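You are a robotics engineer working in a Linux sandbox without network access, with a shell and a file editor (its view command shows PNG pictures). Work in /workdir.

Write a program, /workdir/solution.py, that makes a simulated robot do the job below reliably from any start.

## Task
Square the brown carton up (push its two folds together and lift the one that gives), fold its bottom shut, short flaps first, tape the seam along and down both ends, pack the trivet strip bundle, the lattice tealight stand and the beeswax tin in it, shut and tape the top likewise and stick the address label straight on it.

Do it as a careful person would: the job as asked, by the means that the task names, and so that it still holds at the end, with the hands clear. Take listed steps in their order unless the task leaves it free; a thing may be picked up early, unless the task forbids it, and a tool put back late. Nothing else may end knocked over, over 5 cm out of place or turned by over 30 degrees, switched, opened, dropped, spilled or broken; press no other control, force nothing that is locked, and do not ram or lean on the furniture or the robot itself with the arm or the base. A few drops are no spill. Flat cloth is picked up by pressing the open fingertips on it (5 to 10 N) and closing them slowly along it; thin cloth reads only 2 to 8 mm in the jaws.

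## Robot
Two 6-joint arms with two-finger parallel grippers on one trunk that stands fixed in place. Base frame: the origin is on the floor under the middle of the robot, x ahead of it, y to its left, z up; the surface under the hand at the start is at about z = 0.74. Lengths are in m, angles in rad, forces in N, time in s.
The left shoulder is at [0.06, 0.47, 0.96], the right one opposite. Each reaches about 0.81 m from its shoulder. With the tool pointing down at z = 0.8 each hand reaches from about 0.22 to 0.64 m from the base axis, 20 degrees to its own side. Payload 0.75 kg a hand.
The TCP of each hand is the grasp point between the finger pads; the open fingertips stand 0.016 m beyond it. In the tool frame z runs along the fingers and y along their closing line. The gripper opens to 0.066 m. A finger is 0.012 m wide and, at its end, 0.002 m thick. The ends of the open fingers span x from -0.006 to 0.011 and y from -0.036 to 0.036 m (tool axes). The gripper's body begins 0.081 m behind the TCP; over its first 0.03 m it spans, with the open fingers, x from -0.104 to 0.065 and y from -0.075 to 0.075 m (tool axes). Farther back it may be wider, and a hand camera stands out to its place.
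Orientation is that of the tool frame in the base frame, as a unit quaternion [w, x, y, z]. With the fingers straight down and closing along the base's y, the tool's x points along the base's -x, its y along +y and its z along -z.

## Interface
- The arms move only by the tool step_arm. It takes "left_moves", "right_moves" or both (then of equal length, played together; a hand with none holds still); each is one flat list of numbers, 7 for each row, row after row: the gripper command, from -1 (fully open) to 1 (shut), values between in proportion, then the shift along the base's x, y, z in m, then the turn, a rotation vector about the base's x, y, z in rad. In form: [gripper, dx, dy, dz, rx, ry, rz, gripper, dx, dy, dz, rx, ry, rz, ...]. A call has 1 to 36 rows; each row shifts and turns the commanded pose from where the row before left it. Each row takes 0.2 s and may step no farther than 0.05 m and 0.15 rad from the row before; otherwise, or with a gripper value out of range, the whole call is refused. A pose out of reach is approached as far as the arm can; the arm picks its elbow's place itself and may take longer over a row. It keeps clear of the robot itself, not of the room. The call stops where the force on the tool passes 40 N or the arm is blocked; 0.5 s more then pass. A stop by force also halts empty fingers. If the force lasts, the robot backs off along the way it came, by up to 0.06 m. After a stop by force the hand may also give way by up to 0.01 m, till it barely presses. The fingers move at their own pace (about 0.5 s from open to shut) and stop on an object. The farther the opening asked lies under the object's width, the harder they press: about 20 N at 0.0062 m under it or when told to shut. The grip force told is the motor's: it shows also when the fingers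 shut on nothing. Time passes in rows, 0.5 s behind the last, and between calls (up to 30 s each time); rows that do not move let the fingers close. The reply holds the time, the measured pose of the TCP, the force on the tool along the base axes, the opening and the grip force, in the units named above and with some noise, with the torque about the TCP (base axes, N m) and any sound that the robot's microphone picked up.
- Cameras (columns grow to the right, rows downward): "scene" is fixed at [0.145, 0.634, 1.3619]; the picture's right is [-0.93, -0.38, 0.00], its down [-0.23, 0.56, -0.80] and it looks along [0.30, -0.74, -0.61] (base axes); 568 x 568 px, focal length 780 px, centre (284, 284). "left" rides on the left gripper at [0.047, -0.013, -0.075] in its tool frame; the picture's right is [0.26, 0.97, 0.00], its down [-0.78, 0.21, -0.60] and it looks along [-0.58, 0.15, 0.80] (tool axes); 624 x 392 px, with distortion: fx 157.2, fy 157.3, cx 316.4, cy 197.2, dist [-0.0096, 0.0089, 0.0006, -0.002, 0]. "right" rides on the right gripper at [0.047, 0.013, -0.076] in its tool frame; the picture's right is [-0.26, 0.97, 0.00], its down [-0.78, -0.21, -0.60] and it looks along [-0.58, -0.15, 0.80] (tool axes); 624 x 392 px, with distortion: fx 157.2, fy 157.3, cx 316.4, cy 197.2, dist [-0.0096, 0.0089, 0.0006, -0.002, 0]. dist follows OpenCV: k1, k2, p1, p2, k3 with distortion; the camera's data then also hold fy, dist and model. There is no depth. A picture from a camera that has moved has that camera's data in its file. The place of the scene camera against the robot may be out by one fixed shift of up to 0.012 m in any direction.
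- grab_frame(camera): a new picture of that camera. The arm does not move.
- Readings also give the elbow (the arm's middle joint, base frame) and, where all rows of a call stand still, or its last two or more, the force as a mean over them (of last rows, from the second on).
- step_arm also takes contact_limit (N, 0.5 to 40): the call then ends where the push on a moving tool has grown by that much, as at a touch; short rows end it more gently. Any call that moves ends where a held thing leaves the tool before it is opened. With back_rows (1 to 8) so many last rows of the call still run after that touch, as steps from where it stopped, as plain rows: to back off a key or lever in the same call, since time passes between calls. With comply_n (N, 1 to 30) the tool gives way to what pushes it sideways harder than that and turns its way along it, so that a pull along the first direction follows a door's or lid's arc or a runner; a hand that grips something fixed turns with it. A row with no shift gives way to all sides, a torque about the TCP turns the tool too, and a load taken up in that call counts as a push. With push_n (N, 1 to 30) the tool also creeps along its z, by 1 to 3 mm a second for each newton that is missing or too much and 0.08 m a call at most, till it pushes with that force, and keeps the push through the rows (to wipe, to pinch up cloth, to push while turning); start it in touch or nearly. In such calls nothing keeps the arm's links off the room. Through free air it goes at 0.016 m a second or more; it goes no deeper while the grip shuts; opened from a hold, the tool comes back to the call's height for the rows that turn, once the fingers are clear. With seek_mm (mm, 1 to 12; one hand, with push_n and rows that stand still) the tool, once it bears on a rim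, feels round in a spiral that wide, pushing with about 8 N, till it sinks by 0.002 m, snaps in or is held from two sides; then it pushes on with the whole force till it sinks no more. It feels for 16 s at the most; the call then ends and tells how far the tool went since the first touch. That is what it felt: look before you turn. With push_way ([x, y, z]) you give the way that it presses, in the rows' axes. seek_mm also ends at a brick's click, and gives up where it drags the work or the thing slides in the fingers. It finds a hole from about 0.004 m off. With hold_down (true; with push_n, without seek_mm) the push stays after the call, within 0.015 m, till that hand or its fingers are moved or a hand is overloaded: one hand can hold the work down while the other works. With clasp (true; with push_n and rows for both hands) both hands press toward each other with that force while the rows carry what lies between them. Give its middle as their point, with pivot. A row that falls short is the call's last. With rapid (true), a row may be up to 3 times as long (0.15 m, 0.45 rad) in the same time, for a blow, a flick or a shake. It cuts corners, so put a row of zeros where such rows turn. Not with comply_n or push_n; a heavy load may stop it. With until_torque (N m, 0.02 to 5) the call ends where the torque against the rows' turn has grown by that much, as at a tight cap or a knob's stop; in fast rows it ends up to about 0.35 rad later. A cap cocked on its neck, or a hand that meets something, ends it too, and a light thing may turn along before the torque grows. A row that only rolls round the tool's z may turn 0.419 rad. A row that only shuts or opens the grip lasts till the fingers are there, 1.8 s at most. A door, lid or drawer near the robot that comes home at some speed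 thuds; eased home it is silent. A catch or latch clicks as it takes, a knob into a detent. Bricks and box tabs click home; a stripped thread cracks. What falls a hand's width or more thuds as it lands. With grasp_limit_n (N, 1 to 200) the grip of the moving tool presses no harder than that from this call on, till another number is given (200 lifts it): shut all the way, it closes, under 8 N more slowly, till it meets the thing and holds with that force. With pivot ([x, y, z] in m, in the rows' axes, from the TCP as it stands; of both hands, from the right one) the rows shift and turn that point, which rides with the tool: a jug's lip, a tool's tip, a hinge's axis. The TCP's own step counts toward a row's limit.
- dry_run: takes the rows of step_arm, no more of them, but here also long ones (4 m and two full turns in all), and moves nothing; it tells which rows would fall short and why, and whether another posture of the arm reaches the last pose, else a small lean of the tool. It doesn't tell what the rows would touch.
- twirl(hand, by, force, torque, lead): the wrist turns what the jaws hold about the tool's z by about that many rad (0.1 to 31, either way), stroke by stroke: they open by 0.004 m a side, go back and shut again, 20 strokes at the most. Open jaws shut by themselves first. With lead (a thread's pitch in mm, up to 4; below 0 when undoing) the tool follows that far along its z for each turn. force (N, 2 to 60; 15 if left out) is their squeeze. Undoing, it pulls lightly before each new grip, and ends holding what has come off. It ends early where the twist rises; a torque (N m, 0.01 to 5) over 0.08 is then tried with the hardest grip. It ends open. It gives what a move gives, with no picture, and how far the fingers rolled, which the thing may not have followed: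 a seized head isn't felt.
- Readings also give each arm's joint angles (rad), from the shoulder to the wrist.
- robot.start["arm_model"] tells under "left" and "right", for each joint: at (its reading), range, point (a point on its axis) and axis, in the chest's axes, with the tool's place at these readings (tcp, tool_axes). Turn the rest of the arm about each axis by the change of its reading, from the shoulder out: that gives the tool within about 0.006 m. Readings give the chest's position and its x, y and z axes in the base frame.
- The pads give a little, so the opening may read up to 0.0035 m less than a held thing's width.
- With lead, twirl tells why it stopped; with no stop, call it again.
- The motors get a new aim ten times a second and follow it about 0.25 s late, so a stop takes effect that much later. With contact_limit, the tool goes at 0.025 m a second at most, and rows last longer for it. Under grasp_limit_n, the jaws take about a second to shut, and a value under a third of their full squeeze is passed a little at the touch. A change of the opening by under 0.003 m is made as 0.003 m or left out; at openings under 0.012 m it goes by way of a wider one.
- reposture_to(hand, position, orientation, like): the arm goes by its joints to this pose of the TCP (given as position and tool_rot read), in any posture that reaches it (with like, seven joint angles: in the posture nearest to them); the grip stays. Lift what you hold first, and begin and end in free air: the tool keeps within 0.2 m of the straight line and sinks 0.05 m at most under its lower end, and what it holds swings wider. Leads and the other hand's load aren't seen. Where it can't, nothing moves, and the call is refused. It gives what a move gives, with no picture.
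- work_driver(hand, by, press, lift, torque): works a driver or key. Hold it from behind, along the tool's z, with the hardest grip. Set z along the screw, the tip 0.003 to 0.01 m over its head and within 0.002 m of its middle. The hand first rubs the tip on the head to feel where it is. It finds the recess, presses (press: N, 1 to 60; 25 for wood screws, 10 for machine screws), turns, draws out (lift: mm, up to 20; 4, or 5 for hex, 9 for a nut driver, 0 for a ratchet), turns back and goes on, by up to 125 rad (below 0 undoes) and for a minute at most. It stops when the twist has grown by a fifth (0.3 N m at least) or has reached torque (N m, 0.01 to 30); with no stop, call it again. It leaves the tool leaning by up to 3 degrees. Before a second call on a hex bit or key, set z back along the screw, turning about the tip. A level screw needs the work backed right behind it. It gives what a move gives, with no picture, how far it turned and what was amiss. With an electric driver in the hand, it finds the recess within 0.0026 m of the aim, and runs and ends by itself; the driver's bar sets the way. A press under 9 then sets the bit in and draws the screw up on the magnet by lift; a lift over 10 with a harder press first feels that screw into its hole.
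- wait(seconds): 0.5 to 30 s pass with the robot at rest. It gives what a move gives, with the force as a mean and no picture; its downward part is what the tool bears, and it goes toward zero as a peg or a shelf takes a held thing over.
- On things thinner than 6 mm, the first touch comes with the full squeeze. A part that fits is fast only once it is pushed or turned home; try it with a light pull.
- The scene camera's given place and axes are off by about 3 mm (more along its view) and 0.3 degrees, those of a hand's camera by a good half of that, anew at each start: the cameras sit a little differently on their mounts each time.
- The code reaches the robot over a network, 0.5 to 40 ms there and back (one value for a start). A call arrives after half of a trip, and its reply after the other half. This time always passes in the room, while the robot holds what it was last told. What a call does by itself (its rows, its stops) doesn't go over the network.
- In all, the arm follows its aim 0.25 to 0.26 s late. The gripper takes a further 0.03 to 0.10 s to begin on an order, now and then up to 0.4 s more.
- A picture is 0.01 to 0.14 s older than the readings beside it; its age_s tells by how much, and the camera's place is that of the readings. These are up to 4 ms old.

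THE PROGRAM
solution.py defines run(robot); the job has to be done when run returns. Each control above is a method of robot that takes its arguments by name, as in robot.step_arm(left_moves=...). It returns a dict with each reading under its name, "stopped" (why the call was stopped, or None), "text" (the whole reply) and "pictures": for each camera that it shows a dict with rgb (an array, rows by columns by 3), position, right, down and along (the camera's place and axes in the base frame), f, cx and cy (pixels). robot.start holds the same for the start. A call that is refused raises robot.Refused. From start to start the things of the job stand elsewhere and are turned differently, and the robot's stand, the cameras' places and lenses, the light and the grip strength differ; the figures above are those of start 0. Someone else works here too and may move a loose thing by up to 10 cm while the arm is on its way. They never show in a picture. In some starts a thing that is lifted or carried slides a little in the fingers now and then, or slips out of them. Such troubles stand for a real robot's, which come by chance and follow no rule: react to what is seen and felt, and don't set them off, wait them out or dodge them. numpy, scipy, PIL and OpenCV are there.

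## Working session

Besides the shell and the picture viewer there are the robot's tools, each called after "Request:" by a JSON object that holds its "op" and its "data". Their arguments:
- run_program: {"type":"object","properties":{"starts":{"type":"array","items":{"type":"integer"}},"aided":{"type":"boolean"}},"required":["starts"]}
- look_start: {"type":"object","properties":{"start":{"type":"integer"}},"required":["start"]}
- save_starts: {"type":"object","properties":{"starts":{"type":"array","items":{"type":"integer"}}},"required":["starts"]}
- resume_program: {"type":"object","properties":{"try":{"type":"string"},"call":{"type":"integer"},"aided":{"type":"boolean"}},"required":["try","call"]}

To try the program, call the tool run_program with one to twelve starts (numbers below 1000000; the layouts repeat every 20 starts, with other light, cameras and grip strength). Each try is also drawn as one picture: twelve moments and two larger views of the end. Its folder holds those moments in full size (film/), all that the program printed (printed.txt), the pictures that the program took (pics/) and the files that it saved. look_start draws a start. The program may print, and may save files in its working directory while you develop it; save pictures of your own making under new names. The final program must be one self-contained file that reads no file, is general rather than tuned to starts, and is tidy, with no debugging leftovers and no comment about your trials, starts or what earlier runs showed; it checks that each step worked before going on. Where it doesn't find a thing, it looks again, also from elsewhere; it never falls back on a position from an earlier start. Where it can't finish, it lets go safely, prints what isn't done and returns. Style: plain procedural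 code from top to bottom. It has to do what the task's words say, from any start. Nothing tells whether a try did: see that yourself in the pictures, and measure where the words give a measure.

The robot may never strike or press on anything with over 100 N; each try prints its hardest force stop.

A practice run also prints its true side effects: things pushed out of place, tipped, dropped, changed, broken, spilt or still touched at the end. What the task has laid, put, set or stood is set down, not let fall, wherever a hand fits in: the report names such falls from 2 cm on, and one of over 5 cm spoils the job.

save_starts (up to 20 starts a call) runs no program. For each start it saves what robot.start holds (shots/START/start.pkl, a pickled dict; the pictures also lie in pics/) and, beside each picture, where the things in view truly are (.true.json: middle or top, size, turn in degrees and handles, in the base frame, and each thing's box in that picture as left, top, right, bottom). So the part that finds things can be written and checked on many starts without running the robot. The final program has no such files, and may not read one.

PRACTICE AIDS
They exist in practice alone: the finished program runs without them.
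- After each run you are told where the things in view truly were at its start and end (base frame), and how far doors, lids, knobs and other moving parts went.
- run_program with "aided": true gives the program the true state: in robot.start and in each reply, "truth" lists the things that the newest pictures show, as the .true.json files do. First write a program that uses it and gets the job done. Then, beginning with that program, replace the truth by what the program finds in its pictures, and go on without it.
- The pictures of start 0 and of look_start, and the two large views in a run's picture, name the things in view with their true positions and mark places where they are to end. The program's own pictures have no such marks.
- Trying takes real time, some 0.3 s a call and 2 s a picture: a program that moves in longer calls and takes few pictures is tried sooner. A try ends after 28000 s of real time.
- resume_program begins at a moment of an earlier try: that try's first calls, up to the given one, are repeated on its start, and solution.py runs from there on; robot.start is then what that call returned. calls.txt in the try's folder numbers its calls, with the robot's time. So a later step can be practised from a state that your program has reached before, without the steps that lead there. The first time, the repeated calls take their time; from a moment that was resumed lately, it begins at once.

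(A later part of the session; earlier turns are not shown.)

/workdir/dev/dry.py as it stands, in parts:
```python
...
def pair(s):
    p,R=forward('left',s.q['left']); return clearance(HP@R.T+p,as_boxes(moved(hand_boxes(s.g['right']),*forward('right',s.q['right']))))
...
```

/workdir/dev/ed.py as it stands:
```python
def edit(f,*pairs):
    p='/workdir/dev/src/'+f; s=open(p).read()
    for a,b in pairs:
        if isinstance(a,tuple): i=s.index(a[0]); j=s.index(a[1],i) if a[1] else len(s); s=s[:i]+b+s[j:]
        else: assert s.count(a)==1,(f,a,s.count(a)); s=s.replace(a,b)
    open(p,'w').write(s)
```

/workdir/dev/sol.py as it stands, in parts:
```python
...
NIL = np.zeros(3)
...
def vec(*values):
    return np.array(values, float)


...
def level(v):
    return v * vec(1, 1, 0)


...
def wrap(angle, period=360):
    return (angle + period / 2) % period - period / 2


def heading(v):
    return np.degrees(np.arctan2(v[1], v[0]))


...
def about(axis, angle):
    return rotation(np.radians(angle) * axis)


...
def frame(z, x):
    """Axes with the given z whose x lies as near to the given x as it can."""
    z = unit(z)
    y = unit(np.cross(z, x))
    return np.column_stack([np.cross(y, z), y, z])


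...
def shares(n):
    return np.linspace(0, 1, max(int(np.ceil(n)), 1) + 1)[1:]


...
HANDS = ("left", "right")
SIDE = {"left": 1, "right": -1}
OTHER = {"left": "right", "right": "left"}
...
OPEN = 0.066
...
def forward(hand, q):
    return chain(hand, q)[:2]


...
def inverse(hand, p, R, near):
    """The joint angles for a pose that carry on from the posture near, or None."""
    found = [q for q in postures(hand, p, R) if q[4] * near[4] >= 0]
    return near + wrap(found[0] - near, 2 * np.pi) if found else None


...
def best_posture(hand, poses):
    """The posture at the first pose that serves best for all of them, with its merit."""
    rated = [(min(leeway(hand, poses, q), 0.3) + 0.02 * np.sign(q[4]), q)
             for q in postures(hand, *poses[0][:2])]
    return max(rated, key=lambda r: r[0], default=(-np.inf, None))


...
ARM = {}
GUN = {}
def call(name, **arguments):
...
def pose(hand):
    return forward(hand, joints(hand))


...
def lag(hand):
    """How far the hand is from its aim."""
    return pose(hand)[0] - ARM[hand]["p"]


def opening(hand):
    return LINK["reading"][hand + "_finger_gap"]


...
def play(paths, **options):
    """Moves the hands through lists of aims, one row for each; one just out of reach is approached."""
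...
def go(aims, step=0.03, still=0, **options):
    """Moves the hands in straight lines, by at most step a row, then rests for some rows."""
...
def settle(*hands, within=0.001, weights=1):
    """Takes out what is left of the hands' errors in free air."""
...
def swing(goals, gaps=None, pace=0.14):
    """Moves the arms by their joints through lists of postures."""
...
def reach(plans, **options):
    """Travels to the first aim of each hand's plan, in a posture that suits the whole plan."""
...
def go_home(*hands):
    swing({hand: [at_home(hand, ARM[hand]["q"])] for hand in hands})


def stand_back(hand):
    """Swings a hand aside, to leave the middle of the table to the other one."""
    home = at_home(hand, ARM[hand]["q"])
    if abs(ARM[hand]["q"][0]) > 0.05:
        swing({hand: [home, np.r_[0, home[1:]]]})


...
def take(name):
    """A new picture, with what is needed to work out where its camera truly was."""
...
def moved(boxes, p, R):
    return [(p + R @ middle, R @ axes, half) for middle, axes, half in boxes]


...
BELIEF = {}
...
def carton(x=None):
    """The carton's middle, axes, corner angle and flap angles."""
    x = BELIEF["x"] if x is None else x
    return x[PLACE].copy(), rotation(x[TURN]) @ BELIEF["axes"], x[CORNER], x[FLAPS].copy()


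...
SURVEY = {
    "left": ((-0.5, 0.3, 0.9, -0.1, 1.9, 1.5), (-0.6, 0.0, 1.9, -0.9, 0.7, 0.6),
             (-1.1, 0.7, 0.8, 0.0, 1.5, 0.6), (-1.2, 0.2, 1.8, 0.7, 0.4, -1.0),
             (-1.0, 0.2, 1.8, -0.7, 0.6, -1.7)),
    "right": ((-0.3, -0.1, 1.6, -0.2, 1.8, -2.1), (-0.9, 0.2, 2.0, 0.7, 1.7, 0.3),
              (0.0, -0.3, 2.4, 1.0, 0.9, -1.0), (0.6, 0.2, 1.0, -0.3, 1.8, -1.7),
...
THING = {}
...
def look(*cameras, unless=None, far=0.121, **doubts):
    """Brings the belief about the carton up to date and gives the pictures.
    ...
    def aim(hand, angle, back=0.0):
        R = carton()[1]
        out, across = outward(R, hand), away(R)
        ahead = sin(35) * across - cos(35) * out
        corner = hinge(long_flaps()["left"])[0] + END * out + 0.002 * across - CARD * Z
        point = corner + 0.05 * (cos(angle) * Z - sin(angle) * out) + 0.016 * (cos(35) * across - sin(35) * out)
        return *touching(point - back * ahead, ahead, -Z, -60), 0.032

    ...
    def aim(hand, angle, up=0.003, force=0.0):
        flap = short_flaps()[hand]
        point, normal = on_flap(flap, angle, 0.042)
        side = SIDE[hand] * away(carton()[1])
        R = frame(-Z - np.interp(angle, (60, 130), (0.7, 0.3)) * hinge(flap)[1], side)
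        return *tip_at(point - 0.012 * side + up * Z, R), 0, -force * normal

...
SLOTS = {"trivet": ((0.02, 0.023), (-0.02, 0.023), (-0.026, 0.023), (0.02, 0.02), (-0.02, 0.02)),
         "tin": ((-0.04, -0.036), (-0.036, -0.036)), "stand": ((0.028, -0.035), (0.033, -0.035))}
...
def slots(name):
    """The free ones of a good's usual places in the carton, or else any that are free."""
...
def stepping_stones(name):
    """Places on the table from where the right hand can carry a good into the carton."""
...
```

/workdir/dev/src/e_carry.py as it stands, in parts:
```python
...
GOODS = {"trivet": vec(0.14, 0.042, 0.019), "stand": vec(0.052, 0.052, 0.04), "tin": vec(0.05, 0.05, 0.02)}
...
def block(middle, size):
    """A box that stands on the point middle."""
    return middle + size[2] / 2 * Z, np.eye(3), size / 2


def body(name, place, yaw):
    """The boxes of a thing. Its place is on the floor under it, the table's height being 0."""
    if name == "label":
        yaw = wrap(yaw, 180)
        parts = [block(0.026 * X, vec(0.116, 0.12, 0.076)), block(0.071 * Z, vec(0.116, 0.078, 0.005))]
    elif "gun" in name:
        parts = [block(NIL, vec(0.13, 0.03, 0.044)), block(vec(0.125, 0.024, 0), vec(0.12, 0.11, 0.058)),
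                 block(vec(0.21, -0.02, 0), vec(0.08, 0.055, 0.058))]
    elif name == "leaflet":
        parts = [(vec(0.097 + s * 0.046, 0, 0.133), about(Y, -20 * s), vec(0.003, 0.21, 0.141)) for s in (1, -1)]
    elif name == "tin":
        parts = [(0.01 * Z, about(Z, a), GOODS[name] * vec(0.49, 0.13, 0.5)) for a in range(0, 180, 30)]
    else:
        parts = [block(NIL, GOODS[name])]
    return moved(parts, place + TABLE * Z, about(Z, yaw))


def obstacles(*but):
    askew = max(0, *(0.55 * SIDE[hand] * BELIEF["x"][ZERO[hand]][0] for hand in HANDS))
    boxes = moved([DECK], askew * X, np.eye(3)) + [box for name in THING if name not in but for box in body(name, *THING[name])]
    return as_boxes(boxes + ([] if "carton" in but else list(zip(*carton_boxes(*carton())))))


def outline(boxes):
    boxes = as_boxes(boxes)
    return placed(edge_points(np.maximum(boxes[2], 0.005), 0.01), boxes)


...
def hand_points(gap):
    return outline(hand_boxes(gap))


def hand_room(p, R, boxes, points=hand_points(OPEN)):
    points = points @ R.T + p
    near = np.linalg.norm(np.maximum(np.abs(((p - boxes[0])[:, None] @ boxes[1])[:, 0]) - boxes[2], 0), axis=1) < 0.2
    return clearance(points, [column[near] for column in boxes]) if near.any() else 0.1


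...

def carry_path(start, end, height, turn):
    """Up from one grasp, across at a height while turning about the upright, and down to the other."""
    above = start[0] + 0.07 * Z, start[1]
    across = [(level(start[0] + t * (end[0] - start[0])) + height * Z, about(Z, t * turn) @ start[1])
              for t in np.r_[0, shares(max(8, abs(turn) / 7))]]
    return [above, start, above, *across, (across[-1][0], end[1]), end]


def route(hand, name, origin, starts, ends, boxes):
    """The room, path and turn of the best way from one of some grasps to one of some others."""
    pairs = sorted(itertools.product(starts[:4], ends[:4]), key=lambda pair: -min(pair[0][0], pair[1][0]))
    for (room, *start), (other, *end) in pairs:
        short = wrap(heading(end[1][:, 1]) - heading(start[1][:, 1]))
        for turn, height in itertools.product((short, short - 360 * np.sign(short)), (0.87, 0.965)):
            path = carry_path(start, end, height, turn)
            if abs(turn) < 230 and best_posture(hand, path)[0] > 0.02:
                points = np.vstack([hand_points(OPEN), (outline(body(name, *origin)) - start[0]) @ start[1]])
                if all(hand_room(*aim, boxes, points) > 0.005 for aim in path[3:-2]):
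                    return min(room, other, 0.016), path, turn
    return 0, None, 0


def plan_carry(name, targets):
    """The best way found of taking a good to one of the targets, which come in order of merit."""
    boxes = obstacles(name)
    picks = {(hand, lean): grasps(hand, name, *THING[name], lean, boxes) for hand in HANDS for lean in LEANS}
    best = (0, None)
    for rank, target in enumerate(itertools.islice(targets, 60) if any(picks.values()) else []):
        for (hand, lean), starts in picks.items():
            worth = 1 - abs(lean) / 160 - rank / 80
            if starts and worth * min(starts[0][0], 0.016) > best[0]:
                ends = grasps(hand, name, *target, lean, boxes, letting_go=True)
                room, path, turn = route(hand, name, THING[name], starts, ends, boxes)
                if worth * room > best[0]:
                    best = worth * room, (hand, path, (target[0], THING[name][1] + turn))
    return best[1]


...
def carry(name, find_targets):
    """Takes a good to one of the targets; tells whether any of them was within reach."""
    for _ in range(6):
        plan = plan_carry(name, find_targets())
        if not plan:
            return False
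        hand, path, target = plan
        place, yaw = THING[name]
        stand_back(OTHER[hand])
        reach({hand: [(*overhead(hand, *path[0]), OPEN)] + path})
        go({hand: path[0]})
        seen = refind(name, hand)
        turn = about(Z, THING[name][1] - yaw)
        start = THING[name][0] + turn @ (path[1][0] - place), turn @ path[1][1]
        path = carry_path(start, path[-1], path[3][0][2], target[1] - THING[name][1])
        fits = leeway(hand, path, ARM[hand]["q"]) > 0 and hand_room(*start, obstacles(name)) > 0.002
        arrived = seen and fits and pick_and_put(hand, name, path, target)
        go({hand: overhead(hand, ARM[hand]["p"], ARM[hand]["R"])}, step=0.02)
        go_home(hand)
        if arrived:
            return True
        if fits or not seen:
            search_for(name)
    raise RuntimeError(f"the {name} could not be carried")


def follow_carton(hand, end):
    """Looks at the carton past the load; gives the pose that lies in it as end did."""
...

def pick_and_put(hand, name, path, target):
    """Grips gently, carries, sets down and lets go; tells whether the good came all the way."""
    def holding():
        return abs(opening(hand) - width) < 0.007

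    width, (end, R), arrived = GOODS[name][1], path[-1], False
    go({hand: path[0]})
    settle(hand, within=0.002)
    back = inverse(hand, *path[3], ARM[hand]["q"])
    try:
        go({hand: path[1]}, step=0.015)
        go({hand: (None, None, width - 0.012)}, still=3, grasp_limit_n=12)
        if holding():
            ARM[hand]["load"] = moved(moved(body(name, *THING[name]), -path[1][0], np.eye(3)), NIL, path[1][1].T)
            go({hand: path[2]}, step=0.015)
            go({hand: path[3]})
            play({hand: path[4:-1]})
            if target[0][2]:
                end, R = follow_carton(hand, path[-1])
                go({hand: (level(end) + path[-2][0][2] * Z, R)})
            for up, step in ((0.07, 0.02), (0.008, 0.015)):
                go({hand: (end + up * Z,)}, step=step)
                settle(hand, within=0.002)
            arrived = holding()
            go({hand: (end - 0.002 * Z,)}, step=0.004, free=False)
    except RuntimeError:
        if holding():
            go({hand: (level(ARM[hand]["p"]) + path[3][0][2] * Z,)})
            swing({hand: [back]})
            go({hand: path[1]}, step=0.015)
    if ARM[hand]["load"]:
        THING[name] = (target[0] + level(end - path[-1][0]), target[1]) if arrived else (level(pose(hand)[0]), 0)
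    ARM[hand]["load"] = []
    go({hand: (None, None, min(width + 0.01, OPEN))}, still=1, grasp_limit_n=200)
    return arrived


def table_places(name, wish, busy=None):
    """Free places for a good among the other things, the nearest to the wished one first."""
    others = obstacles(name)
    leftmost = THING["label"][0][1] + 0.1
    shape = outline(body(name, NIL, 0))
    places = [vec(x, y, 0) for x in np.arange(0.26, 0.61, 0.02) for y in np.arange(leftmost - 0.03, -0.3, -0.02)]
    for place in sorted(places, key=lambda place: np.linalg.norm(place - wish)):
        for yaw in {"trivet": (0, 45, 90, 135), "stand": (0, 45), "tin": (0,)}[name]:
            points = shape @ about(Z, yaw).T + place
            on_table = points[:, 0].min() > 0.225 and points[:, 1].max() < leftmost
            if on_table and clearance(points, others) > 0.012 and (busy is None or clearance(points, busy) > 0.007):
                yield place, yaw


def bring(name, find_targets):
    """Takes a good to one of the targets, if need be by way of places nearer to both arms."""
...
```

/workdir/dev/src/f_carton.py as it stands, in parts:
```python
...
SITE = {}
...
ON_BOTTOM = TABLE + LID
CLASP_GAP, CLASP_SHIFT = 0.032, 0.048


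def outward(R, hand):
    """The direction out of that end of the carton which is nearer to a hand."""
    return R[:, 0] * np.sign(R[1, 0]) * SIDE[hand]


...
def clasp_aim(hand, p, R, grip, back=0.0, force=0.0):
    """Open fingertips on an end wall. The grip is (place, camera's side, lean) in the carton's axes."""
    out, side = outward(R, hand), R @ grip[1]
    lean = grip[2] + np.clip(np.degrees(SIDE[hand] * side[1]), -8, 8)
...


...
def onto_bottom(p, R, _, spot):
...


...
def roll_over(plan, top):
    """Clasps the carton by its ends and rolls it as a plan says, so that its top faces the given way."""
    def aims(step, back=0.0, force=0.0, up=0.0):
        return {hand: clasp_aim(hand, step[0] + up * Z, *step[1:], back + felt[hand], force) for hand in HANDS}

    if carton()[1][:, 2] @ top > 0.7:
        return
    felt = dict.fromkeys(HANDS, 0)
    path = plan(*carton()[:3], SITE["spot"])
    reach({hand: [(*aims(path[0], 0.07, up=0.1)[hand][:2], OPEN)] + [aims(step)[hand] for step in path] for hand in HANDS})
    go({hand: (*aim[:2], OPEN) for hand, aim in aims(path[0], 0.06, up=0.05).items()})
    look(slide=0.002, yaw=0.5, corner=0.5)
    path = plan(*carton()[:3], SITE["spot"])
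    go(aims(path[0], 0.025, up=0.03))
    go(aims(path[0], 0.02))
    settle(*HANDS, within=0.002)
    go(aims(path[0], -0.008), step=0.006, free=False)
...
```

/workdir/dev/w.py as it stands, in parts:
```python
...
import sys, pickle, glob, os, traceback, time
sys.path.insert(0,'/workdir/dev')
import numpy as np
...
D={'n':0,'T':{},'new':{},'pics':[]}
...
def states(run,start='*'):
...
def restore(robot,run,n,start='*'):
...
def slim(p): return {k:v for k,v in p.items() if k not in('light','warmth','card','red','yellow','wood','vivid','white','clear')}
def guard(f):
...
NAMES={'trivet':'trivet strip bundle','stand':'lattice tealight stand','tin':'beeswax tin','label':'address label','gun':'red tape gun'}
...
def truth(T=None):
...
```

```bash
cd /workdir; cat dev/ed.py; cat dev/build; python3 - <<'E'
import sys; sys.path.insert(0,'/workdir/dev')
from ed import edit
edit('f_carton.py',
('''    felt = dict.fromkeys(HANDS, 0)
''','''    felt, squeeze = dict.fromkeys(HANDS, 0), SQUEEZE[carton()[3][4] > 80]
'''),
('CLASP_GAP, CLASP_SHIFT = 0.032, 0.048\n','CLASP_GAP, CLASP_SHIFT = 0.032, 0.048\nSQUEEZE = {False: 7, True: 7}\n'))
s=open('/workdir/dev/src/f_carton.py').read().replace('force=7','force=squeeze'); open('/workdir/dev/src/f_carton.py','w').write(s)
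E
dev/build
cat > solution.py <<'E'
import sys; sys.path.insert(0,'/workdir/dev')
from w import *
def main(robot):
    restore(robot,91,358,25)
    p,R,_,_=carton()
    def aims(step, back=0.0, force=0.0, up=0.0):
        return {hand: clasp_aim(hand, step[0] + up * Z, *step[1:], back + felt[hand], force) for hand in HANDS}
    def tell(tag):
        T={}
        for c in ('scene','left','right'): T.update(take(c)['truth'])
        q,Q,c,f=truth(T); print(tag,q.round(3),'pitch %.1f'%np.degrees(np.arctan2(Q[0,2],Q[2,2])),'x',Q[:,0].round(3),[(lag(h)*1000).round() for h in HANDS])
    felt = dict.fromkeys(HANDS, 0)
    path = onto_bottom(*carton()[:3], SITE["spot"])
    reach({hand: [(*aims(path[0], 0.07, up=0.1)[hand][:2], OPEN)] + [aims(step)[hand] for step in path] for hand in HANDS})
    go({hand: (*aim[:2], OPEN) for hand, aim in aims(path[0], 0.06, up=0.05).items()})
    look(slide=0.002, yaw=0.5, corner=0.5)
    path = onto_bottom(*carton()[:3], SITE["spot"])
    go(aims(path[0], 0.025, up=0.03))
    go(aims(path[0], 0.02))
    settle(*HANDS, within=0.002)
    go(aims(path[0], -0.008), step=0.006, free=False)
    felt = {hand: (pose(hand)[0] - ARM[hand]["p"]) @ outward(path[0][1], hand) - 0.008 for hand in HANDS}
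    for F in (7,10,13,5):
        go(aims(path[0], force=F))
        go(aims(path[1], force=F), step=0.015); tell('F%d lifted'%F)
        play({hand: [aims(step, force=F)[hand] for step in path[2:9]] for hand in HANDS}); tell('  half')
        play({hand: [aims(step, force=F)[hand] for step in path[9:-1]] for hand in HANDS}); tell('  end')
        sol.call('wait',seconds=3); tell('  waited')
        play({hand: [aims(step, force=F)[hand] for step in path[-2:0:-1]] for hand in HANDS}); tell('  back')
        go(aims(path[0], force=F), step=0.015)
        go(aims(path[0], 0.004), step=0.005,free=False)
run=guard(main)
E
```

```text
def edit(f,*pairs):
    p='/workdir/dev/src/'+f; s=open(p).read()
    for a,b in pairs:
        if isinstance(a,tuple): i=s.index(a[0]); j=s.index(a[1],i) if a[1] else len(s); s=s[:i]+b+s[j:]
        else: assert s.count(a)==1,(f,a,s.count(a)); s=s.replace(a,b)
    open(p,'w').write(s)
#!/bin/bash
cat /workdir/dev/src/*.py > /workdir/dev/sol.py
```

Request:
{"op": "resume_program", "data": {"try": "091_start25", "call": 358, "aided": true}}

```text
start 25: the program ran to its end; ended at 796 s after 101 calls; force stops 1, the hardest at 43 N; side effects: none; picture: runs/092_start25/film.png
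truly, at the start (base frame, m): brown carton middle [0.272, -0.1, 0.742], turned -79.0 degrees; trivet strip bundle middle [0.411, 0.157, 0.749], turned 84.0 degrees; brown carton inside top [0.228, -0.108, 0.813], turned -79.0 degrees; lattice tealight stand middle [0.438, 0.007, 0.76], turned 8.0 degrees; beeswax tin middle [0.339, 0.096, 0.75], turned -4.0 degrees; address label middle [0.526, 0.139, 0.815], turned -73.0 degrees; brown carton back top flap middle [0.382, -0.221, 0.751], turned to 0.0 degrees (shut 90.0, open 0.0); brown carton back wall middle [0.297, -0.237, 0.751], turned to 178.0 degrees (shut 90.0, open 0.0); brown carton right top flap middle [0.385, -0.256, 0.744], turned to -0.0 degrees (shut 90.0, open 0.0); brown carton right wall middle [0.304, -0.272, 0.744], turned to 2.0 degrees (shut 90.0, open 0.0); brown carton front top flap middle [0.357, -0.084, 0.742], turned to 0.0 degrees (shut 90.0, open 0.0); brown carton left top flap middle [0.346, -0.05, 0.748], turned to 0.0 degrees (shut 90.0, open 0.0); label feeder middle [0.551, 0.147, 0.777], turned -73.0 degrees; brown carton left wall middle [0.265, -0.065, 0.748], turned to 2.0 degrees (shut 90.0, open 0.0); brown carton back bottom flap middle [0.213, -0.253, 0.751], turned to 0.0 degrees (shut 90.0, open 0.0); brown carton right bottom flap middle [0.223, -0.287, 0.744], turned to -0.0 degrees (shut 90.0, open 0.0)
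truly, at the end (base frame, m): brown carton middle [0.288, -0.175, 0.742], turned -89.0 degrees; trivet strip bundle middle [0.416, 0.169, 0.749], turned 135.0 degrees; lattice tealight stand middle [0.438, 0.007, 0.76], turned 8.0 degrees; beeswax tin middle [0.339, 0.096, 0.75], turned -4.0 degrees; address label middle [0.526, 0.139, 0.815], turned -73.0 degrees; brown carton right top flap middle [0.372, -0.281, 0.813], turned to 0.6 degrees (shut 90.0, open 0.0); brown carton left top flap middle [0.368, -0.068, 0.814], turned to 0.4 degrees (shut 90.0, open 0.0); brown carton right wall middle [0.29, -0.283, 0.814], turned to 89.0 degrees (shut 90.0, open 0.0); brown carton left wall middle [0.286, -0.07, 0.814], turned to 89.0 degrees (shut 90.0, open 0.0); brown carton back top flap middle [0.374, -0.176, 0.885], turned to 1.3 degrees (shut 90.0, open 0.0); brown carton back wall middle [0.288, -0.178, 0.885], turned to 91.0 degrees (shut 90.0, open 0.0); brown carton back bottom flap middle [0.237, -0.179, 0.85], turned to 90.1 degrees (shut 90.0, open 0.0); brown carton front bottom flap middle [0.237, -0.176, 0.777], turned to 90.1 degrees (shut 90.0, open 0.0); red tape gun middle [0.434, -0.542, 0.769], turned 26.0 degrees; label feeder middle [0.551, 0.147, 0.777], turned -73.0 degrees; leaflet middle [0.713, -0.184, 0.873], turned -91.0 degrees
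truly, parts that move: brown carton back top flap turns from 90 (shut) to 0 (open) degrees: 0 at the start, -0.4 to 3 on the way, 1.3 at the end; brown carton back wall turns from 90 (shut) to 0 (open) degrees: 178 at the start, 45 to 178 on the way, 91 at the end; brown carton right top flap turns from 90 (shut) to 0 (open) degrees: -0 at the start, -0 to 0.6 on the way, 0.6 at the end; brown carton right wall turns from 90 (shut) to 0 (open) degrees: 2 at the start, 2 to 135 on the way, 89 at the end; brown carton front top flap turns from 90 (shut) to 0 (open) degrees: 0 at the start, -1.6 to 1.8 on the way, 0.6 at the end; brown carton left top flap turns from 90 (shut) to 0 (open) degrees: 0 at the start, 0 to 0.4 on the way, 0.4 at the end; brown carton left wall turns from 90 (shut) to 0 (open) degrees: 2 at the start, 2 to 135 on the way, 89 at the end; brown carton back bottom flap turns from 90 (shut) to 0 (open) degrees: 0 at the start, -0.7 to 90.4 on the way, 90.1 at the end
```

```bash
cd /workdir; grep -v '^\s*$' runs/092_start25/printed.txt | cut -c1-200 | head -40
```

```text
main n=363 (0.326 -0.172 0.814) yaw -89 c 89 f 1 -0 1 -0 90 90 90 90 | err -2 -0 -0 a 0.5 c 0
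F7 lifted [ 0.326 -0.169  0.897] pitch 90.1 x [ 0.013 -1.     0.007] [array([-1.,  1., -4.]), array([-5.,  1., -4.])]
  half [ 0.32  -0.168  0.893] pitch 48.3 x [-0.    -1.     0.001] [array([ 1.,  0., -4.]), array([-4.,  2., -4.])]
  end [ 0.317 -0.168  0.888] pitch 3.6 x [-0.011 -1.     0.01 ] [array([-1., -1., -3.]), array([-5.,  2., -1.])]
  waited [ 0.299 -0.168  0.88 ] pitch 26.0 x [-0.007 -1.     0.009] [array([-2., -1., -3.]), array([-5.,  2., -1.])]
  back [ 0.318 -0.171  0.917] pitch 114.9 x [ 0.037 -0.999  0.008] [array([-2., -1., -3.]), array([-3.,  0., -2.])]
F10 lifted [ 0.332 -0.17   0.898] pitch 90.5 x [ 0.003 -1.     0.02 ] [array([-1., -0., -3.]), array([-2.,  1., -5.])]
  half [ 0.322 -0.168  0.897] pitch 48.7 x [-0.038 -0.999 -0.01 ] [array([ 1., -0., -0.]), array([-4.,  1., -4.])]
  end [ 0.32  -0.168  0.894] pitch 0.6 x [-0.024 -0.999 -0.029] [array([-2., -2., -1.]), array([-3.,  1., -2.])]
  waited [ 0.319 -0.168  0.894] pitch 0.6 x [-0.022 -0.999 -0.03 ] [array([-3., -2., -1.]), array([-4.,  1., -2.])]
  back [ 0.332 -0.171  0.898] pitch 90.4 x [ 0.008 -1.     0.022] [array([-1., -1., -1.]), array([-2., -0., -3.])]
F13 lifted [ 0.332 -0.17   0.896] pitch 90.2 x [-0.01  -1.     0.019] [array([-2., -1., -5.]), array([-4., -0., -5.])]
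  half [ 0.324 -0.167  0.897] pitch 48.4 x [-0.047 -0.999 -0.026] [array([ 2.,  0., -1.]), array([-4.,  2., -5.])]
  end [ 0.32  -0.167  0.895] pitch 0.2 x [-0.025 -0.999 -0.046] [array([-1., -2., -1.]), array([-4.,  2., -2.])]
  waited [ 0.32  -0.167  0.895] pitch 0.1 x [-0.021 -0.999 -0.047] [array([-1., -1., -0.]), array([-4.,  2., -2.])]
  back [ 0.333 -0.171  0.898] pitch 89.3 x [ 0.005 -1.     0.015] [array([-3., -1., -2.]), array([-2., -0., -3.])]
F5 lifted [ 0.332 -0.17   0.896] pitch 90.2 x [-0.009 -1.     0.015] [array([-3., -0., -4.]), array([-2.,  0., -4.])]
  half [ 0.323 -0.167  0.896] pitch 48.1 x [-0.035 -0.999 -0.018] [array([-1.,  1., -3.]), array([-3.,  2., -3.])]
  end [ 0.294 -0.167  0.874] pitch 34.8 x [-0.025 -1.    -0.005] [array([-2., -1., -2.]), array([-3.,  2., -3.])]
  waited [ 0.292 -0.167  0.873] pitch 37.0 x [-0.02  -1.    -0.001] [array([-4., -1., -2.]), array([-4.,  2., -3.])]
  back [ 0.312 -0.171  0.924] pitch 126.1 x [ 0.021 -1.     0.019] [array([ 1., -1., -1.]), array([-3.,  0., -4.])]
.
.
.
```

```bash
cd /workdir; python3 - <<'E'
import sys; sys.path.insert(0,'/workdir/dev')
from w import *
import re
for run,st in ((87,46),(89,46),(89,35),(91,25),(91,44),(91,47),(91,49),(91,50),(87,32),(87,43),(86,41)):
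    S=states(run,st)
    g=[(s['reading']['right_grip_force'],s['reading']['right_finger_gap']) for n,s in S.items() if s.get('GUN') and s['ARM']['right']['gap']==0 and s['reading']['right_finger_gap']>0.01]
    if g: g=np.array(g); print(run,st,'grip %.1f'%np.median(g[:,0]),'gap %.1f..%.1f'%(g[:,1].min()*1000,g[:,1].max()*1000),len(g))
for run,st,n in ((87,46,249),(89,35,209),(89,35,331)):
    S=states(run,st); print(run,st)
    for k in range(n-7,n+1):
        restore(None,run,k,st); r=S[k]['reading']; p,R=pose('right')
        print('  ',k,r['time_s'],p.round(3),'y',R[:,1].round(2),'gap %.1f'%(r['right_finger_gap']*1000),'F',r['right_force'],'M',r['right_moment'],r.get('heard'), GUN.get('state',NIL).round(3))
E
grep -h "^gun n" runs/089_start35/printed.txt runs/087_start46/printed.txt runs/091_start49/printed.txt| head -40
```

```text
87 46 grip 33.1 gap 21.8..21.8 24
89 46 grip 33.0 gap 21.8..22.8 173
89 35 grip 25.1 gap 21.6..26.3 67
91 25 grip 33.0 gap 21.6..22.8 75
91 44 grip 20.9 gap 21.8..23.7 154
91 47 grip 25.0 gap 21.6..23.1 151
91 49 grip 27.1 gap 21.7..23.1 76
91 50 grip 33.0 gap 21.8..22.7 293
87 32 grip 33.0 gap 21.5..22.9 223
87 43 grip 33.0 gap 21.7..23.0 175
86 41 grip 31.0 gap 21.6..22.8 183
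87 46
   242 510.3 [ 0.32  -0.208  1.174] y [-0.04  0.95  0.31] gap 21.8 F [4.1, 2.0, 13.0] M [-0.12, -0.15, -0.04] None [-0.006  0.001  0.014  0.02  -0.107  0.012]
   243 516.7 [ 0.326 -0.309  1.173] y [-0.03  0.99  0.17] gap 21.8 F [1.7, 2.1, -0.6] M [-0.13, 0.04, -0.06] rip, rip, rip [-0.006  0.001  0.014  0.02  -0.107  0.012]
   244 518.6 [ 0.327 -0.368  1.174] y [-0.03  0.94  0.34] gap 21.8 F [7.3, 2.1, 1.6] M [-0.36, 0.01, -0.13] None [-0.006  0.001  0.014  0.02  -0.107  0.012]
   245 519.6 [ 0.327 -0.369  1.175] y [-0.03  0.94  0.34] gap 21.8 F [7.3, 0.9, 1.3] M [-0.35, 0.03, -0.11] None [-0.006  0.001  0.014  0.02  -0.107  0.012]
   246 521.3 [ 0.331 -0.504  1.094] y [-0.02  0.59  0.8 ] gap 21.8 F [1.8, 0.0, -1.4] M [-0.7, 0.09, -0.13] None [-0.006  0.001  0.014  0.02  -0.107  0.012]
   247 523.0 [ 0.335 -0.558  0.944] y [-0.01  0.05  1.  ] gap 21.8 F [-5.0, 4.9, -2.9] M [-0.8, 0.1, -0.09] None [-0.006  0.001  0.014  0.02  -0.107  0.012]
   248 523.0 [ 0.335 -0.558  0.944] y [-0.01  0.05  1.  ] gap 21.8 F [-5.0, 4.9, -2.9] M [-0.8, 0.1, -0.09] None [-0.006  0.001  0.014  0.027 -0.131  0.025]
   249 525.3 [ 0.334 -0.544  0.941] y [-0.01  0.03  1.  ] gap 0.0 F [0.5, 0.1, -0.2] M [0.12, 0.0, 0.0] snap [-0.006  0.001  0.014  0.027 -0.131  0.025]
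89 35
   202 425.4 [ 0.225 -0.299  0.988] y [-0.71  0.71  0.  ] gap 65.8 F [1.7, -1.4, -3.5] M [0.09, -0.07, 0.07] None [0. 0. 0.]
   203 429.8 [ 0.451 -0.509  1.065] y [0.11 0.99 0.  ] gap 65.8 F [-6.5, 0.6, -2.5] M [0.03, -0.06, 0.02] None [0. 0. 0.]
   204 433.3 [ 0.483 -0.526  0.872] y [-0.07  1.    0.  ] gap 65.8 F [0.7, 0.5, 2.6] M [0.1, 0.1, -0.06] None [0. 0. 0.]
   205 433.3 [ 0.483 -0.526  0.872] y [-0.07  1.    0.  ] gap 65.8 F [0.7, 0.5, 2.6] M [0.1, 0.1, -0.06] None [0. 0. 0.]
   206 435.4 [ 0.484 -0.525  0.809] y [-0.07  1.    0.  ] gap 49.9 F [1.6, -0.1, 3.4] M [0.04, 0.07, -0.03] None [0. 0. 0.]
   207 436.7 [ 0.481 -0.526  0.77 ] y [-0.07  1.   -0.  ] gap 49.9 F [-0.7, -0.3, 2.4] M [0.02, 0.03, 0.0] None [0. 0. 0.]
   208 438.0 [ 0.481 -0.526  0.769] y [-0.06  1.   -0.  ] gap 21.6 F [-1.8, 0.7, 6.8] M [-0.05, 0.13, 0.02] None [0. 0. 0.]
   209 440.2 [ 0.469 -0.527  0.85 ] y [-0.07  1.    0.  ] gap 0.0 F [-2.7, 1.4, 0.3] M [-0.08, -0.07, -0.03] None [-0.006  0.     0.016  0.    -0.05   0.   ]
89 35
   324 639.5 [ 0.316 -0.214  1.19 ] y [-0.08  0.95  0.31] gap 21.6 F [6.6, 6.6, 2.8] M [-0.23, 0.07, 0.1] None [-0.009  0.001  0.019  0.01   0.019  0.013]
   325 640.6 [ 0.318 -0.214  1.178] y [-0.09  0.95  0.3 ] gap 21.6 F [7.4, 6.4, 4.1] M [-0.29, 0.13, -0.05] None [-0.009  0.001  0.019  0.01   0.019  0.013]
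   326 641.7 [ 0.317 -0.215  1.177] y [-0.09  0.95  0.31] gap 21.8 F [1.6, 1.8, 1.6] M [0.14, -0.25, -0.11] rip [-0.009  0.001  0.019  0.01   0.019  0.013]
   327 648.3 [ 0.327 -0.313  1.175] y [-0.08  0.98  0.17] gap 21.6 F [3.4, 2.4, 0.0] M [-0.09, -0.01, -0.07] rip, rip, rip [-0.009  0.001  0.019  0.01   0.019  0.013]
   328 650.2 [ 0.332 -0.373  1.181] y [-0.08  0.94  0.33] gap 21.6 F [7.0, 1.7, 0.8] M [-0.29, -0.05, -0.14] None [-0.009  0.001  0.019  0.01   0.019  0.013]
   329 651.1 [ 0.332 -0.372  1.181] y [-0.09  0.94  0.33] gap 21.6 F [6.8, 1.8, 1.7] M [-0.28, -0.03, -0.13] None [-0.009  0.001  0.019  0.01   0.019  0.013]
   330 652.8 [ 0.341 -0.507  1.102] y [-0.06  0.59  0.8 ] gap 26.3 F [-1.4, 1.3, 0.9] M [-0.2, 0.09, -0.1] None [-0.009  0.001  0.019  0.01   0.019  0.013]
   331 654.2 [ 0.344 -0.514  1.081] y [-0.06  0.51  0.86] gap 0.0 F [-0.6, -0.1, 0.6] M [0.15, -0.03, 0.11] snap, thud [-0.009  0.001  0.019  0.01   0.019  0.013]
gun n=230 h [-8. -1. 19.] swing 8 twist -1 err [-4.  2.  2.]
gun n=241 h [-10.   0.  19.] swing 8 twist -1 err [-1.  3.  1.]
gun n=251 h [-9. -0. 20.] swing 6 twist -2 err [ 0.  0. -1.]
gun n=255 h [-10.  -2.  19.] swing 6 twist -7 err [1. 2. 1.]
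gun n=261 h [-9. -1. 19.] swing 6 twist -7 err [1. 3. 2.]
gun n=309 h [-10.  -0.  18.] swing -1 twist -1 err [-2.  3.  1.]
gun n=321 h [-11.   0.  18.] swing 2 twist -1 err [0. 3. 0.]
gun n=227 h [-9.  2. 15.] swing -6 twist -1 err [-5. -3. -1.]
gun n=239 h [-7.  0. 15.] swing -5 twist -1 err [-4.  0. -2.]
gun n=248 h [-9.  1. 18.] swing -6 twist -1 err [-3. -2. -5.]
gun n=199 h [-3.  2. 18.] swing -1 twist -1 err [-4.  1.  2.]
gun n=203 h [-2.  0. 19.] swing 1 twist -0 err [-6. -2. -1.]
gun n=216 h [-3.  1. 23.] swing 0 twist -2 err [-4. -1. -4.]
gun n=220 h [-3.  0. 23.] swing -0 twist -7 err [-3. -1. -5.]
gun n=225 h [-3.  0. 23.] swing -0 twist -7 err [-4. -0. -4.]
gun n=278 h [-3.  2. 20.] swing -1 twist -1 err [-2. -1.  2.]
gun n=282 h [-1.  1. 21.] swing 2 twist 0 err [-5. -2. -1.]
gun n=294 h [-3.  2. 24.] swing 1 twist -3 err [-3. -0. -4.]
gun n=298 h [-3.  0. 25.] swing 0 twist -8 err [-2.  0. -4.]
gun n=302 h [-4. -0. 25.] swing 1 twist -7 err [-3. -1. -4.]
```

```bash
cd /workdir; python3 - <<'E'
import sys; sys.path.insert(0,'/workdir/dev')
from ed import edit
edit('f_carton.py',
('''    felt, squeeze = dict.fromkeys(HANDS, 0), SQUEEZE[carton()[3][4] > 80]
''','''    felt = dict.fromkeys(HANDS, 0)
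'''),
('CLASP_GAP, CLASP_SHIFT = 0.032, 0.048\nSQUEEZE = {False: 7, True: 7}\n','CLASP_GAP, CLASP_SHIFT, CLASP_FORCE = 0.032, 0.048, 11\n'))
s=open('/workdir/dev/src/f_carton.py').read().replace('force=squeeze','force=CLASP_FORCE'); open('/workdir/dev/src/f_carton.py','w').write(s)
edit('e_carry.py',
('''block(0.071 * Z, vec(0.116, 0.078, 0.005))]''','''block(NIL, vec(0.116, 0.078, 0.076))]'''))
E
dev/build; cat dev/dry.py | head -70; time dev/dsum
```

```text
"""kinematic stand-in for the robot"""
from w import *
import w, json
class Fake:
    class Refused(Exception): pass
    def __init__(s,n):
        s.start=pickle.load(open(f'/workdir/shots/{n}/start.pkl','rb')); LINK['reading']=s.start; s.q={h:read_joints(h) for h in HANDS}; s.c={h:forward(h,s.q[h]) for h in HANDS}; s.g={h:OPEN for h in HANDS}; s.t=0; s.lim=200; s.log=[]
    def reply(s):
        r=dict(stopped=None,text='',time_s=s.t)
        for h in HANDS:
            p,R=forward(h,s.q[h]); r.update({h+'_position':p,h+'_tool_rot':np.roll(Rotation.from_matrix(R).as_quat(),1),h+'_joint angles':np.insert(s.q[h]*JOINT_SIGN[h],2,0),h+'_finger_gap':s.g[h],h+'_force':NIL})
        return r
    def step_arm(s,**k):
        wh='/'.join('%s:%d'%(f.name,f.lineno) for f in traceback.extract_stack() if f.filename.endswith('sol.py') and f.name not in ('call','send','follow','play','go','shift','swing','travel'))[-40:]
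        s.t+=0.5+0.2*max(len(k.get(h+'_moves',[]))//7 for h in HANDS)
        for rows in zip(*[[(h,r) for r in np.reshape(k[h+'_moves'],(-1,7))] for h in HANDS if h+'_moves' in k]):
            for h,r in rows:
                s.c[h]=s.c[h][0]+r[1:4],rotation(r[4:])@s.c[h][1]; q=inverse(h,*s.c[h],s.q[h]); s.g[h]=(1-r[0])/2*OPEN+0.012*(k.get('grasp_limit_n',s.lim)<100)
                if q is not None: s.q[h]=q
                if BELIEF.get('x') is not None and THING:
                    a=hand_room(*forward(h,s.q[h]),obstacles('carton',*D.get('ignore',())),HP)
                    if h=='right' and GUN and D.get('gunroom',1): a=min(a,clearance(GP(s),obstacles('carton','gun')))
                    s.log.append((wh,h,a,min(*(s.q[h]-LOWEST),*(HIGHEST-s.q[h])),np.linalg.norm(chain(h,s.q[h])[2][4]-SHOULDER[h]),pair(s),hand_room(*forward(h,s.q[h]),carton_boxes(*carton()),HB)))
        s.lim=k.get('grasp_limit_n',s.lim); return s.reply()
    def reposture_to(s,hand,position,orientation,like):
        s.q[hand]=np.delete(like,2)*JOINT_SIGN[hand]; s.c[hand]=forward(hand,s.q[hand]); return s.reply()
    def wait(s,seconds): s.t+=seconds; return s.reply()
HP=outline(hand_boxes(0.05)); HB=outline(hand_boxes(0.0)[8:])
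def GP(s):
    p,R=forward('right',s.q['right']); q,Q=in_hand(GUN['state']); return (GO@Q.T+q)@R.T+p
GO=outline(GUN_BOXES)[::3]
def pair(s):
    p,R=forward('left',s.q['left']); return clearance(HP@R.T+p,as_boxes(moved(hand_boxes(s.g['right']),*forward('right',s.q['right']))))
L=pickle.load(open('/workdir/dev/layouts.pkl','rb'))
def setup(n):
    D['dry']=1; sol.SAG=np.zeros(6); sol.FRICTION=np.zeros(6); sol.STIFFNESS=vec(80,160,160,50,80,20)*1e4; r=Fake(n); THING.clear(); begin(r)
    travel({h:vec(*HOME[h],0,1.5,0) for h in HANDS}); THING.update(L[n][0]); SITE['gun']=THING['gun']; expect(*L[n][1:],2); sol.print=lambda *a,**k:0
    sol.bare_spots=lambda p:0; sol.take=lambda c:None; sol.fit_carton=lambda *p:1; sol.fit_label=lambda *a:NIL; GUN.clear(); sol.locate=lambda name,*a,**k:(1,*THING[name])
    return r
def stages(n,steps):
    r=setup(n); o='%2d'%n; t=time.time()
    for name,f in steps:
        r.log=[]
        try: x=f()
        except Exception as e: o+=' %s FAIL %s %s'%(name,e,[(t.name,t.lineno) for t in traceback.extract_tb(e.__traceback__)][2:4]); break
        if r.log: v=np.array([l[2:] for l in r.log]); o+=' |%s room %.0f%s lim %.2f r %.2f hh %.0f body %.0f'%(name,v[:,0].min()*1000,r.log[v[:,0].argmin()][1][0],v[:,1].min(),v[:,2].max(),v[:,3].min()*1000,v[:,4].min()*1000)+(' @'+r.log[v[:,0].argmin()][0] if v[:,0].min()<D.get('warn',0.012) else '')
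        if isinstance(x,str): o+=' '+x
    print(o,'(%.0fs)'%(time.time()-t))
0 room[l:sta] fill[l:tri r:tri r:tin l:sta r:sta]
1 fill[l:tri r:tri r:tin r:sta]
     fill room -3r lim 0.18 r 0.59 hh 21 body 3 @fill:2233/unsplay:1981    
2 fill[l:tri r:tri r:tin l:sta r:sta]
3 room[r:sta] fill[l:tri r:tri r:tin l:sta r:sta]
4 room[l:tri r:sta] fill[l:tin r:tin l:sta r:sta l:tri r:tri]
5 room[l:tri] fill[l:tri r:tri l:tin r:tin l:sta r:sta]
6 room[l:tin r:sta] fill[l:tin r:tin l:tri r:tri l:sta r:sta]
7 room[l:tri r:sta]
     stand room -3l lim 0.01 r 0.47 hh 201 body 69 @roll_over:1547 fill[l:tri r:tri r:tin l:sta r:sta]
8 room[l:tri r:sta] fill[r:tin l:tri r:tri l:sta r:sta]
9 room[r:sta] fill[l:tri r:tri r:tin r:sta r:sta]
10 room[l:sta l:tri] fill[l:tri r:tri l:tin r:tin l:sta r:sta]
11 room[l:tri r:tin l:sta] fill[l:tri r:tri r:tin l:sta r:sta]
12 room[l:tin]
     over room 5l lim -0.03 r 0.44 hh 199 body 73 fill[l:tri r:tri r:tin l:sta r:sta]
     fill room 17r lim 0.19 r 0.59 hh 1 body -2     
13 room[l:tri] fill[l:tri r:tri l:tin r:tin l:sta r:sta]
14 room[l:tin r:sta] fill[l:tri r:tri r:tin l:sta r:sta]
15 room[l:sta l:tin] fill[l:tri r:tri l:tin r:tin l:sta r:sta]
16 room[l:tri r:sta l:tin] fill[l:tri r:tri r:tin l:sta r:sta]
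17 room[l:tri l:sta r:tin] fill[l:tri r:tri r:tin l:sta r:sta]
18 room[l:tin l:sta] fill[l:tri r:tri l:tin r:tin l:sta r:sta]
19 room[r:sta] fill[l:tri r:tri r:tin l:sta r:sta]
real	3m21.945s
user	6m36.538s
sys	0m1.180s
```

```bash
cd /workdir; grep -E "MARK (splay|carry|unsplay)|put " runs/091_start47/printed.txt runs/091_start44/printed.txt | cut -c1-140; python3 - <<'E'
import sys; sys.path.insert(0,'/workdir/dev')
from ed import edit
edit('e_carry.py',
(('def carry_path(','def plan_carry('),'''def carry_path(start, end, height, turn):
    """Down to one grasp, up to a height, across while turning about the upright, and down to the other."""
    across = [(level(start[0] + t * (end[0] - start[0])) + height * Z, about(Z, t * turn) @ start[1])
              for t in np.r_[0, shares(max(np.linalg.norm(end[0] - start[0]) / 0.025, abs(turn) / 7))]]
    return [(start[0] + 0.07 * Z, start[1]), start, *across, (across[-1][0], end[1]), end]


def route(hand, name, origin, starts, ends, boxes):
    """The room, path and turn of the best way from one of some grasps to one of some others."""
    pairs = sorted(itertools.product(starts[:4], ends[:4]), key=lambda pair: -min(pair[0][0], pair[1][0]))
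    for (room, *start), (other, *end) in pairs:
        short = wrap(heading(end[1][:, 1]) - heading(start[1][:, 1]))
        points = np.vstack([hand_points(OPEN), (outline(body(name, *origin)) - start[0]) @ start[1]])
        heights = [(start[0][2] + 0.024, 0.012), (0.87, 0.005), (0.965, 0.005)][origin[0][2] > 0:]
        for turn, (height, margin) in itertools.product((short, short - 360 * np.sign(short)), heights):
            path = carry_path(start, end, height, turn)
            if abs(turn) < 230 and all(hand_room(*aim, boxes, points) > margin for aim in path[-3:1:-1]):
                if best_posture(hand, path)[0] > 0.02:
                    return min(room, other, 0.016), path, turn
    return 0, None, 0


'''),
('''carry_path(start, path[-1], path[3][0][2], target''','''carry_path(start, path[-1], path[2][0][2], target'''),
(('def pick_and_put(','def table_places('),'''def pick_and_put(hand, name, path, target):
    """Grips gently, carries, sets down and lets go; tells whether the good came all the way."""
    def holding():
        return abs(opening(hand) - width) < 0.007

    def room(gap):
        return min((gap - width) / 2, hand_room(*path[1], obstacles(name), hand_points(gap)))

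    width, height, (end, R), arrived = GOODS[name][1], path[2][0][2], path[-1], False
    go({hand: (*path[0], max((OPEN, OPEN - 0.005, OPEN - 0.01), key=room))})
    settle(hand, within=0.002)
    back = inverse(hand, *path[2], ARM[hand]["q"])
    try:
        go({hand: path[1]}, step=0.015, free=False)
        go({hand: (None, None, width - 0.012)}, still=3, grasp_limit_n=12)
        if holding():
            ARM[hand]["load"] = moved(moved(body(name, *THING[name]), -path[1][0], np.eye(3)), NIL, path[1][1].T)
            go({hand: path[2]}, step=0.02)
            play({hand: path[3:-1]})
            if target[0][2]:
                end, R = follow_carton(hand, path[-1])
                go({hand: (level(end) + height * Z, R)})
                go({hand: (end + 0.07 * Z,)}, step=0.02)
            settle(hand, within=0.002)
            go({hand: (end + 0.008 * Z,)}, step=0.015, free=False)
            if lag(hand)[2] < 0.006:
                settle(hand, within=0.002)
            arrived = holding()
            go({hand: (end - 0.002 * Z,)}, step=0.004, free=False)
    except RuntimeError:
        arrived = False
        if holding():
            go({hand: (level(ARM[hand]["p"]) + height * Z,)})
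            swing({hand: [back]})
            go({hand: path[1]}, step=0.015, free=False)
    if ARM[hand]["load"]:
        THING[name] = (target[0] + level(end - path[-1][0]), target[1]) if arrived else (level(pose(hand)[0]), 0)
    ARM[hand]["load"] = []
    go({hand: (None, None, min(width + 0.01, OPEN))}, still=1, grasp_limit_n=200)
    return arrived


'''))
E
dev/build
cat > solution.py <<'E'
import sys; sys.path.insert(0,'/workdir/dev')
from w import *
import re
RUN,ST,SEED=91,47,1
def main(robot):
    n=int(re.findall(r'MARK splay call (\d+)',open(f'/workdir/runs/{RUN:03d}_start{ST}/printed.txt').read())[0])
    restore(robot,RUN,n,ST); rng=np.random.default_rng(SEED)
    pl=sol.play
    def play(paths,**kw):
        st=[t.name for t in traceback.extract_stack()]
        h=list(paths)[0]
        if st[-2]=='pick_and_put' and paths[h][-1][0][2]>0.95 and h=='right':
            P=paths[h]; k=int(len(P)*rng.uniform(0.3,1)); print('DROP row',k,'of',len(P),P[k][0].round(3))
            pl({h:P[:k]+[(*a,0.06) for a in P[k:k+3]]}); raise RuntimeError('test')
        return pl(paths,**kw)
    sol.play=play
    def sf(*names):
        THING.pop(names[0]); raise KeyError(names[0])
    sol.search_for=sf
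    go_home(*HANDS); 
    for name in SLOTS:
        try:
            if not sol.carry(name, lambda: slots(name)):
                if bring(name, lambda: stepping_stones(name)): sol.carry(name, lambda: slots(name))
        except KeyError as e: pass
        t=take('scene')['truth']; t.update(take('right')['truth']); t=t.get(NAMES[name]); print(name, t and (t['centre'],t['yaw'],t['tilt']))
    pics=[]
    for hand in HANDS:
        stand_back(OTHER[hand])
        views=[(SITE["spot"] + vec(0, 0.2 * SIDE[hand], 1.06), frame(-Z - 0.8 * SIDE[hand] * Y, Z))]
        views+=[(SITE["spot"] + vec(0, dy, 1.0), frame(-Z + ly * Y+lx*X, cx)) for dy,lx,ly,cx in ((0,0,0,X),(0,0,0,-X),(0.1,0,0.3,X),(0.2,0,0.5,X),(0.05,0,0.2,Y),(-0.05,0,0.2,-Y),(0.15,0,0.4,-Y),(0.15,0,0.4,Y)) if hand=='right']
        views+=[forward(hand,vec(*q)) for q in SURVEY[hand] if hand=='left' and hand_room(*forward(hand, q), obstacles()) > 0.025]
        for v in views:
            if best_posture(hand,[v])[0]<0: print('no',v[0]); continue
            reach({hand:[(*v,OPEN)]}); pics.append(slim(take(hand)))
        go_home(hand)
    T={}
    for p in pics: T.update(p['truth'])
    for name in GOODS: t=T.get(NAMES[name]); print(name, t and (t['centre'],t['yaw'],t['tilt']))
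    pickle.dump(dict(pics=pics,B=dict(BELIEF),T=T,frame=D['T']['frame'],THING=dict(THING)),open('fallen.pkl','wb'))
run=guard(main)
E
```

```text
runs/091_start47/printed.txt:   put left trivet from [ 0.396 -0.015  0.763] to [0.322 0.166 0.763] ok
runs/091_start47/printed.txt:MARK carry:trivet -> True call 54 t 123.5
runs/091_start47/printed.txt:   put right stand from [ 0.604 -0.029  0.781] to [0.48  0.008 0.781] ok
runs/091_start47/printed.txt:MARK carry:stand -> True call 74 t 155.9
runs/091_start47/printed.txt:MARK splay call 441 t 894.8
runs/091_start47/printed.txt:MARK carry:trivet -> False call 442 t 900.3
runs/091_start47/printed.txt:   put left trivet from [0.333 0.16  0.763] to [0.322 0.026 0.763] ok
runs/091_start47/printed.txt:MARK carry:trivet -> True call 461 t 930.9
runs/091_start47/printed.txt:   put right trivet from [0.319 0.026 0.763] to [ 0.347 -0.187  0.778] ok
runs/091_start47/printed.txt:MARK carry:trivet -> True call 485 t 969.4
runs/091_start47/printed.txt:   put right tin from [0.288 0.093 0.763] to [ 0.286 -0.135  0.781] ok
runs/091_start47/printed.txt:MARK carry:tin -> True call 506 t 1004.5
runs/091_start47/printed.txt:MARK carry:stand -> False call 506 t 1004.5
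runs/091_start47/printed.txt:   put left stand from [0.486 0.005 0.78 ] to [0.28  0.024 0.78 ] ok
runs/091_start47/printed.txt:MARK carry:stand -> True call 525 t 1035.5
runs/091_start47/printed.txt:   put right stand from [0.275 0.025 0.779] to [ 0.291 -0.202  0.797] ok
runs/091_start47/printed.txt:MARK carry:stand -> True call 544 t 1071.8
runs/091_start47/printed.txt:MARK unsplay call 566 t 1099.6
runs/091_start44/printed.txt:   put left trivet from [ 0.423 -0.045  0.764] to [0.482 0.012 0.764] ok
runs/091_start44/printed.txt:MARK carry:trivet -> True call 52 t 109.8
runs/091_start44/printed.txt:   put right stand from [ 0.554 -0.205  0.777] to [0.499 0.093 0.777] ok
runs/091_start44/printed.txt:MARK carry:stand -> True call 73 t 148.3
runs/091_start44/printed.txt:MARK splay call 437 t 858.3
runs/091_start44/printed.txt:MARK carry:trivet -> False call 438 t 863.8
runs/091_start44/printed.txt:MARK carry:trivet -> False call 438 t 863.8
runs/091_start44/printed.txt:MARK carry:trivet -> False call 438 t 863.8
runs/091_start44/printed.txt:MARK carry:tin -> False call 438 t 863.8
runs/091_start44/printed.txt:   put left tin from [0.336 0.114 0.762] to [0.28  0.037 0.762] ok
runs/091_start44/printed.txt:MARK carry:tin -> True call 456 t 896.4
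runs/091_start44/printed.txt:   put right tin from [0.28  0.039 0.763] to [ 0.285 -0.129  0.781] ok
runs/091_start44/printed.txt:MARK carry:tin -> True call 474 t 931.5
runs/091_start44/printed.txt:MARK carry:trivet -> False call 474 t 931.5
runs/091_start44/printed.txt:MARK carry:trivet -> False call 474 t 931.5
runs/091_start44/printed.txt:MARK carry:trivet -> False call 474 t 931.5
runs/091_start44/printed.txt:MARK carry:stand -> False call 474 t 931.5
runs/091_start44/printed.txt:   put left stand from [0.512 0.096 0.779] to [0.26  0.037 0.779] ok
runs/091_start44/printed.txt:MARK carry:stand -> True call 494 t 966.4
runs/091_start44/printed.txt:   put right stand from [0.254 0.032 0.779] to [ 0.282 -0.199  0.798] ok
runs/091_start44/printed.txt:MARK carry:stand -> True call 515 t 998.9
runs/091_start44/printed.txt:MARK carry:trivet -> False call 515 t 998.9
runs/091_start44/printed.txt:   put left trivet from [0.483 0.013 0.764] to [0.28  0.032 0.764] ok
runs/091_start44/printed.txt:MARK carry:trivet -> True call 534 t 1031.7
runs/091_start44/printed.txt:   put right trivet from [0.273 0.032 0.763] to [ 0.343 -0.154  0.778] ok
runs/091_start44/printed.txt:MARK carry:trivet -> True call 552 t 1067.8
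runs/091_start44/printed.txt:MARK unsplay call 574 t 1094.8
```

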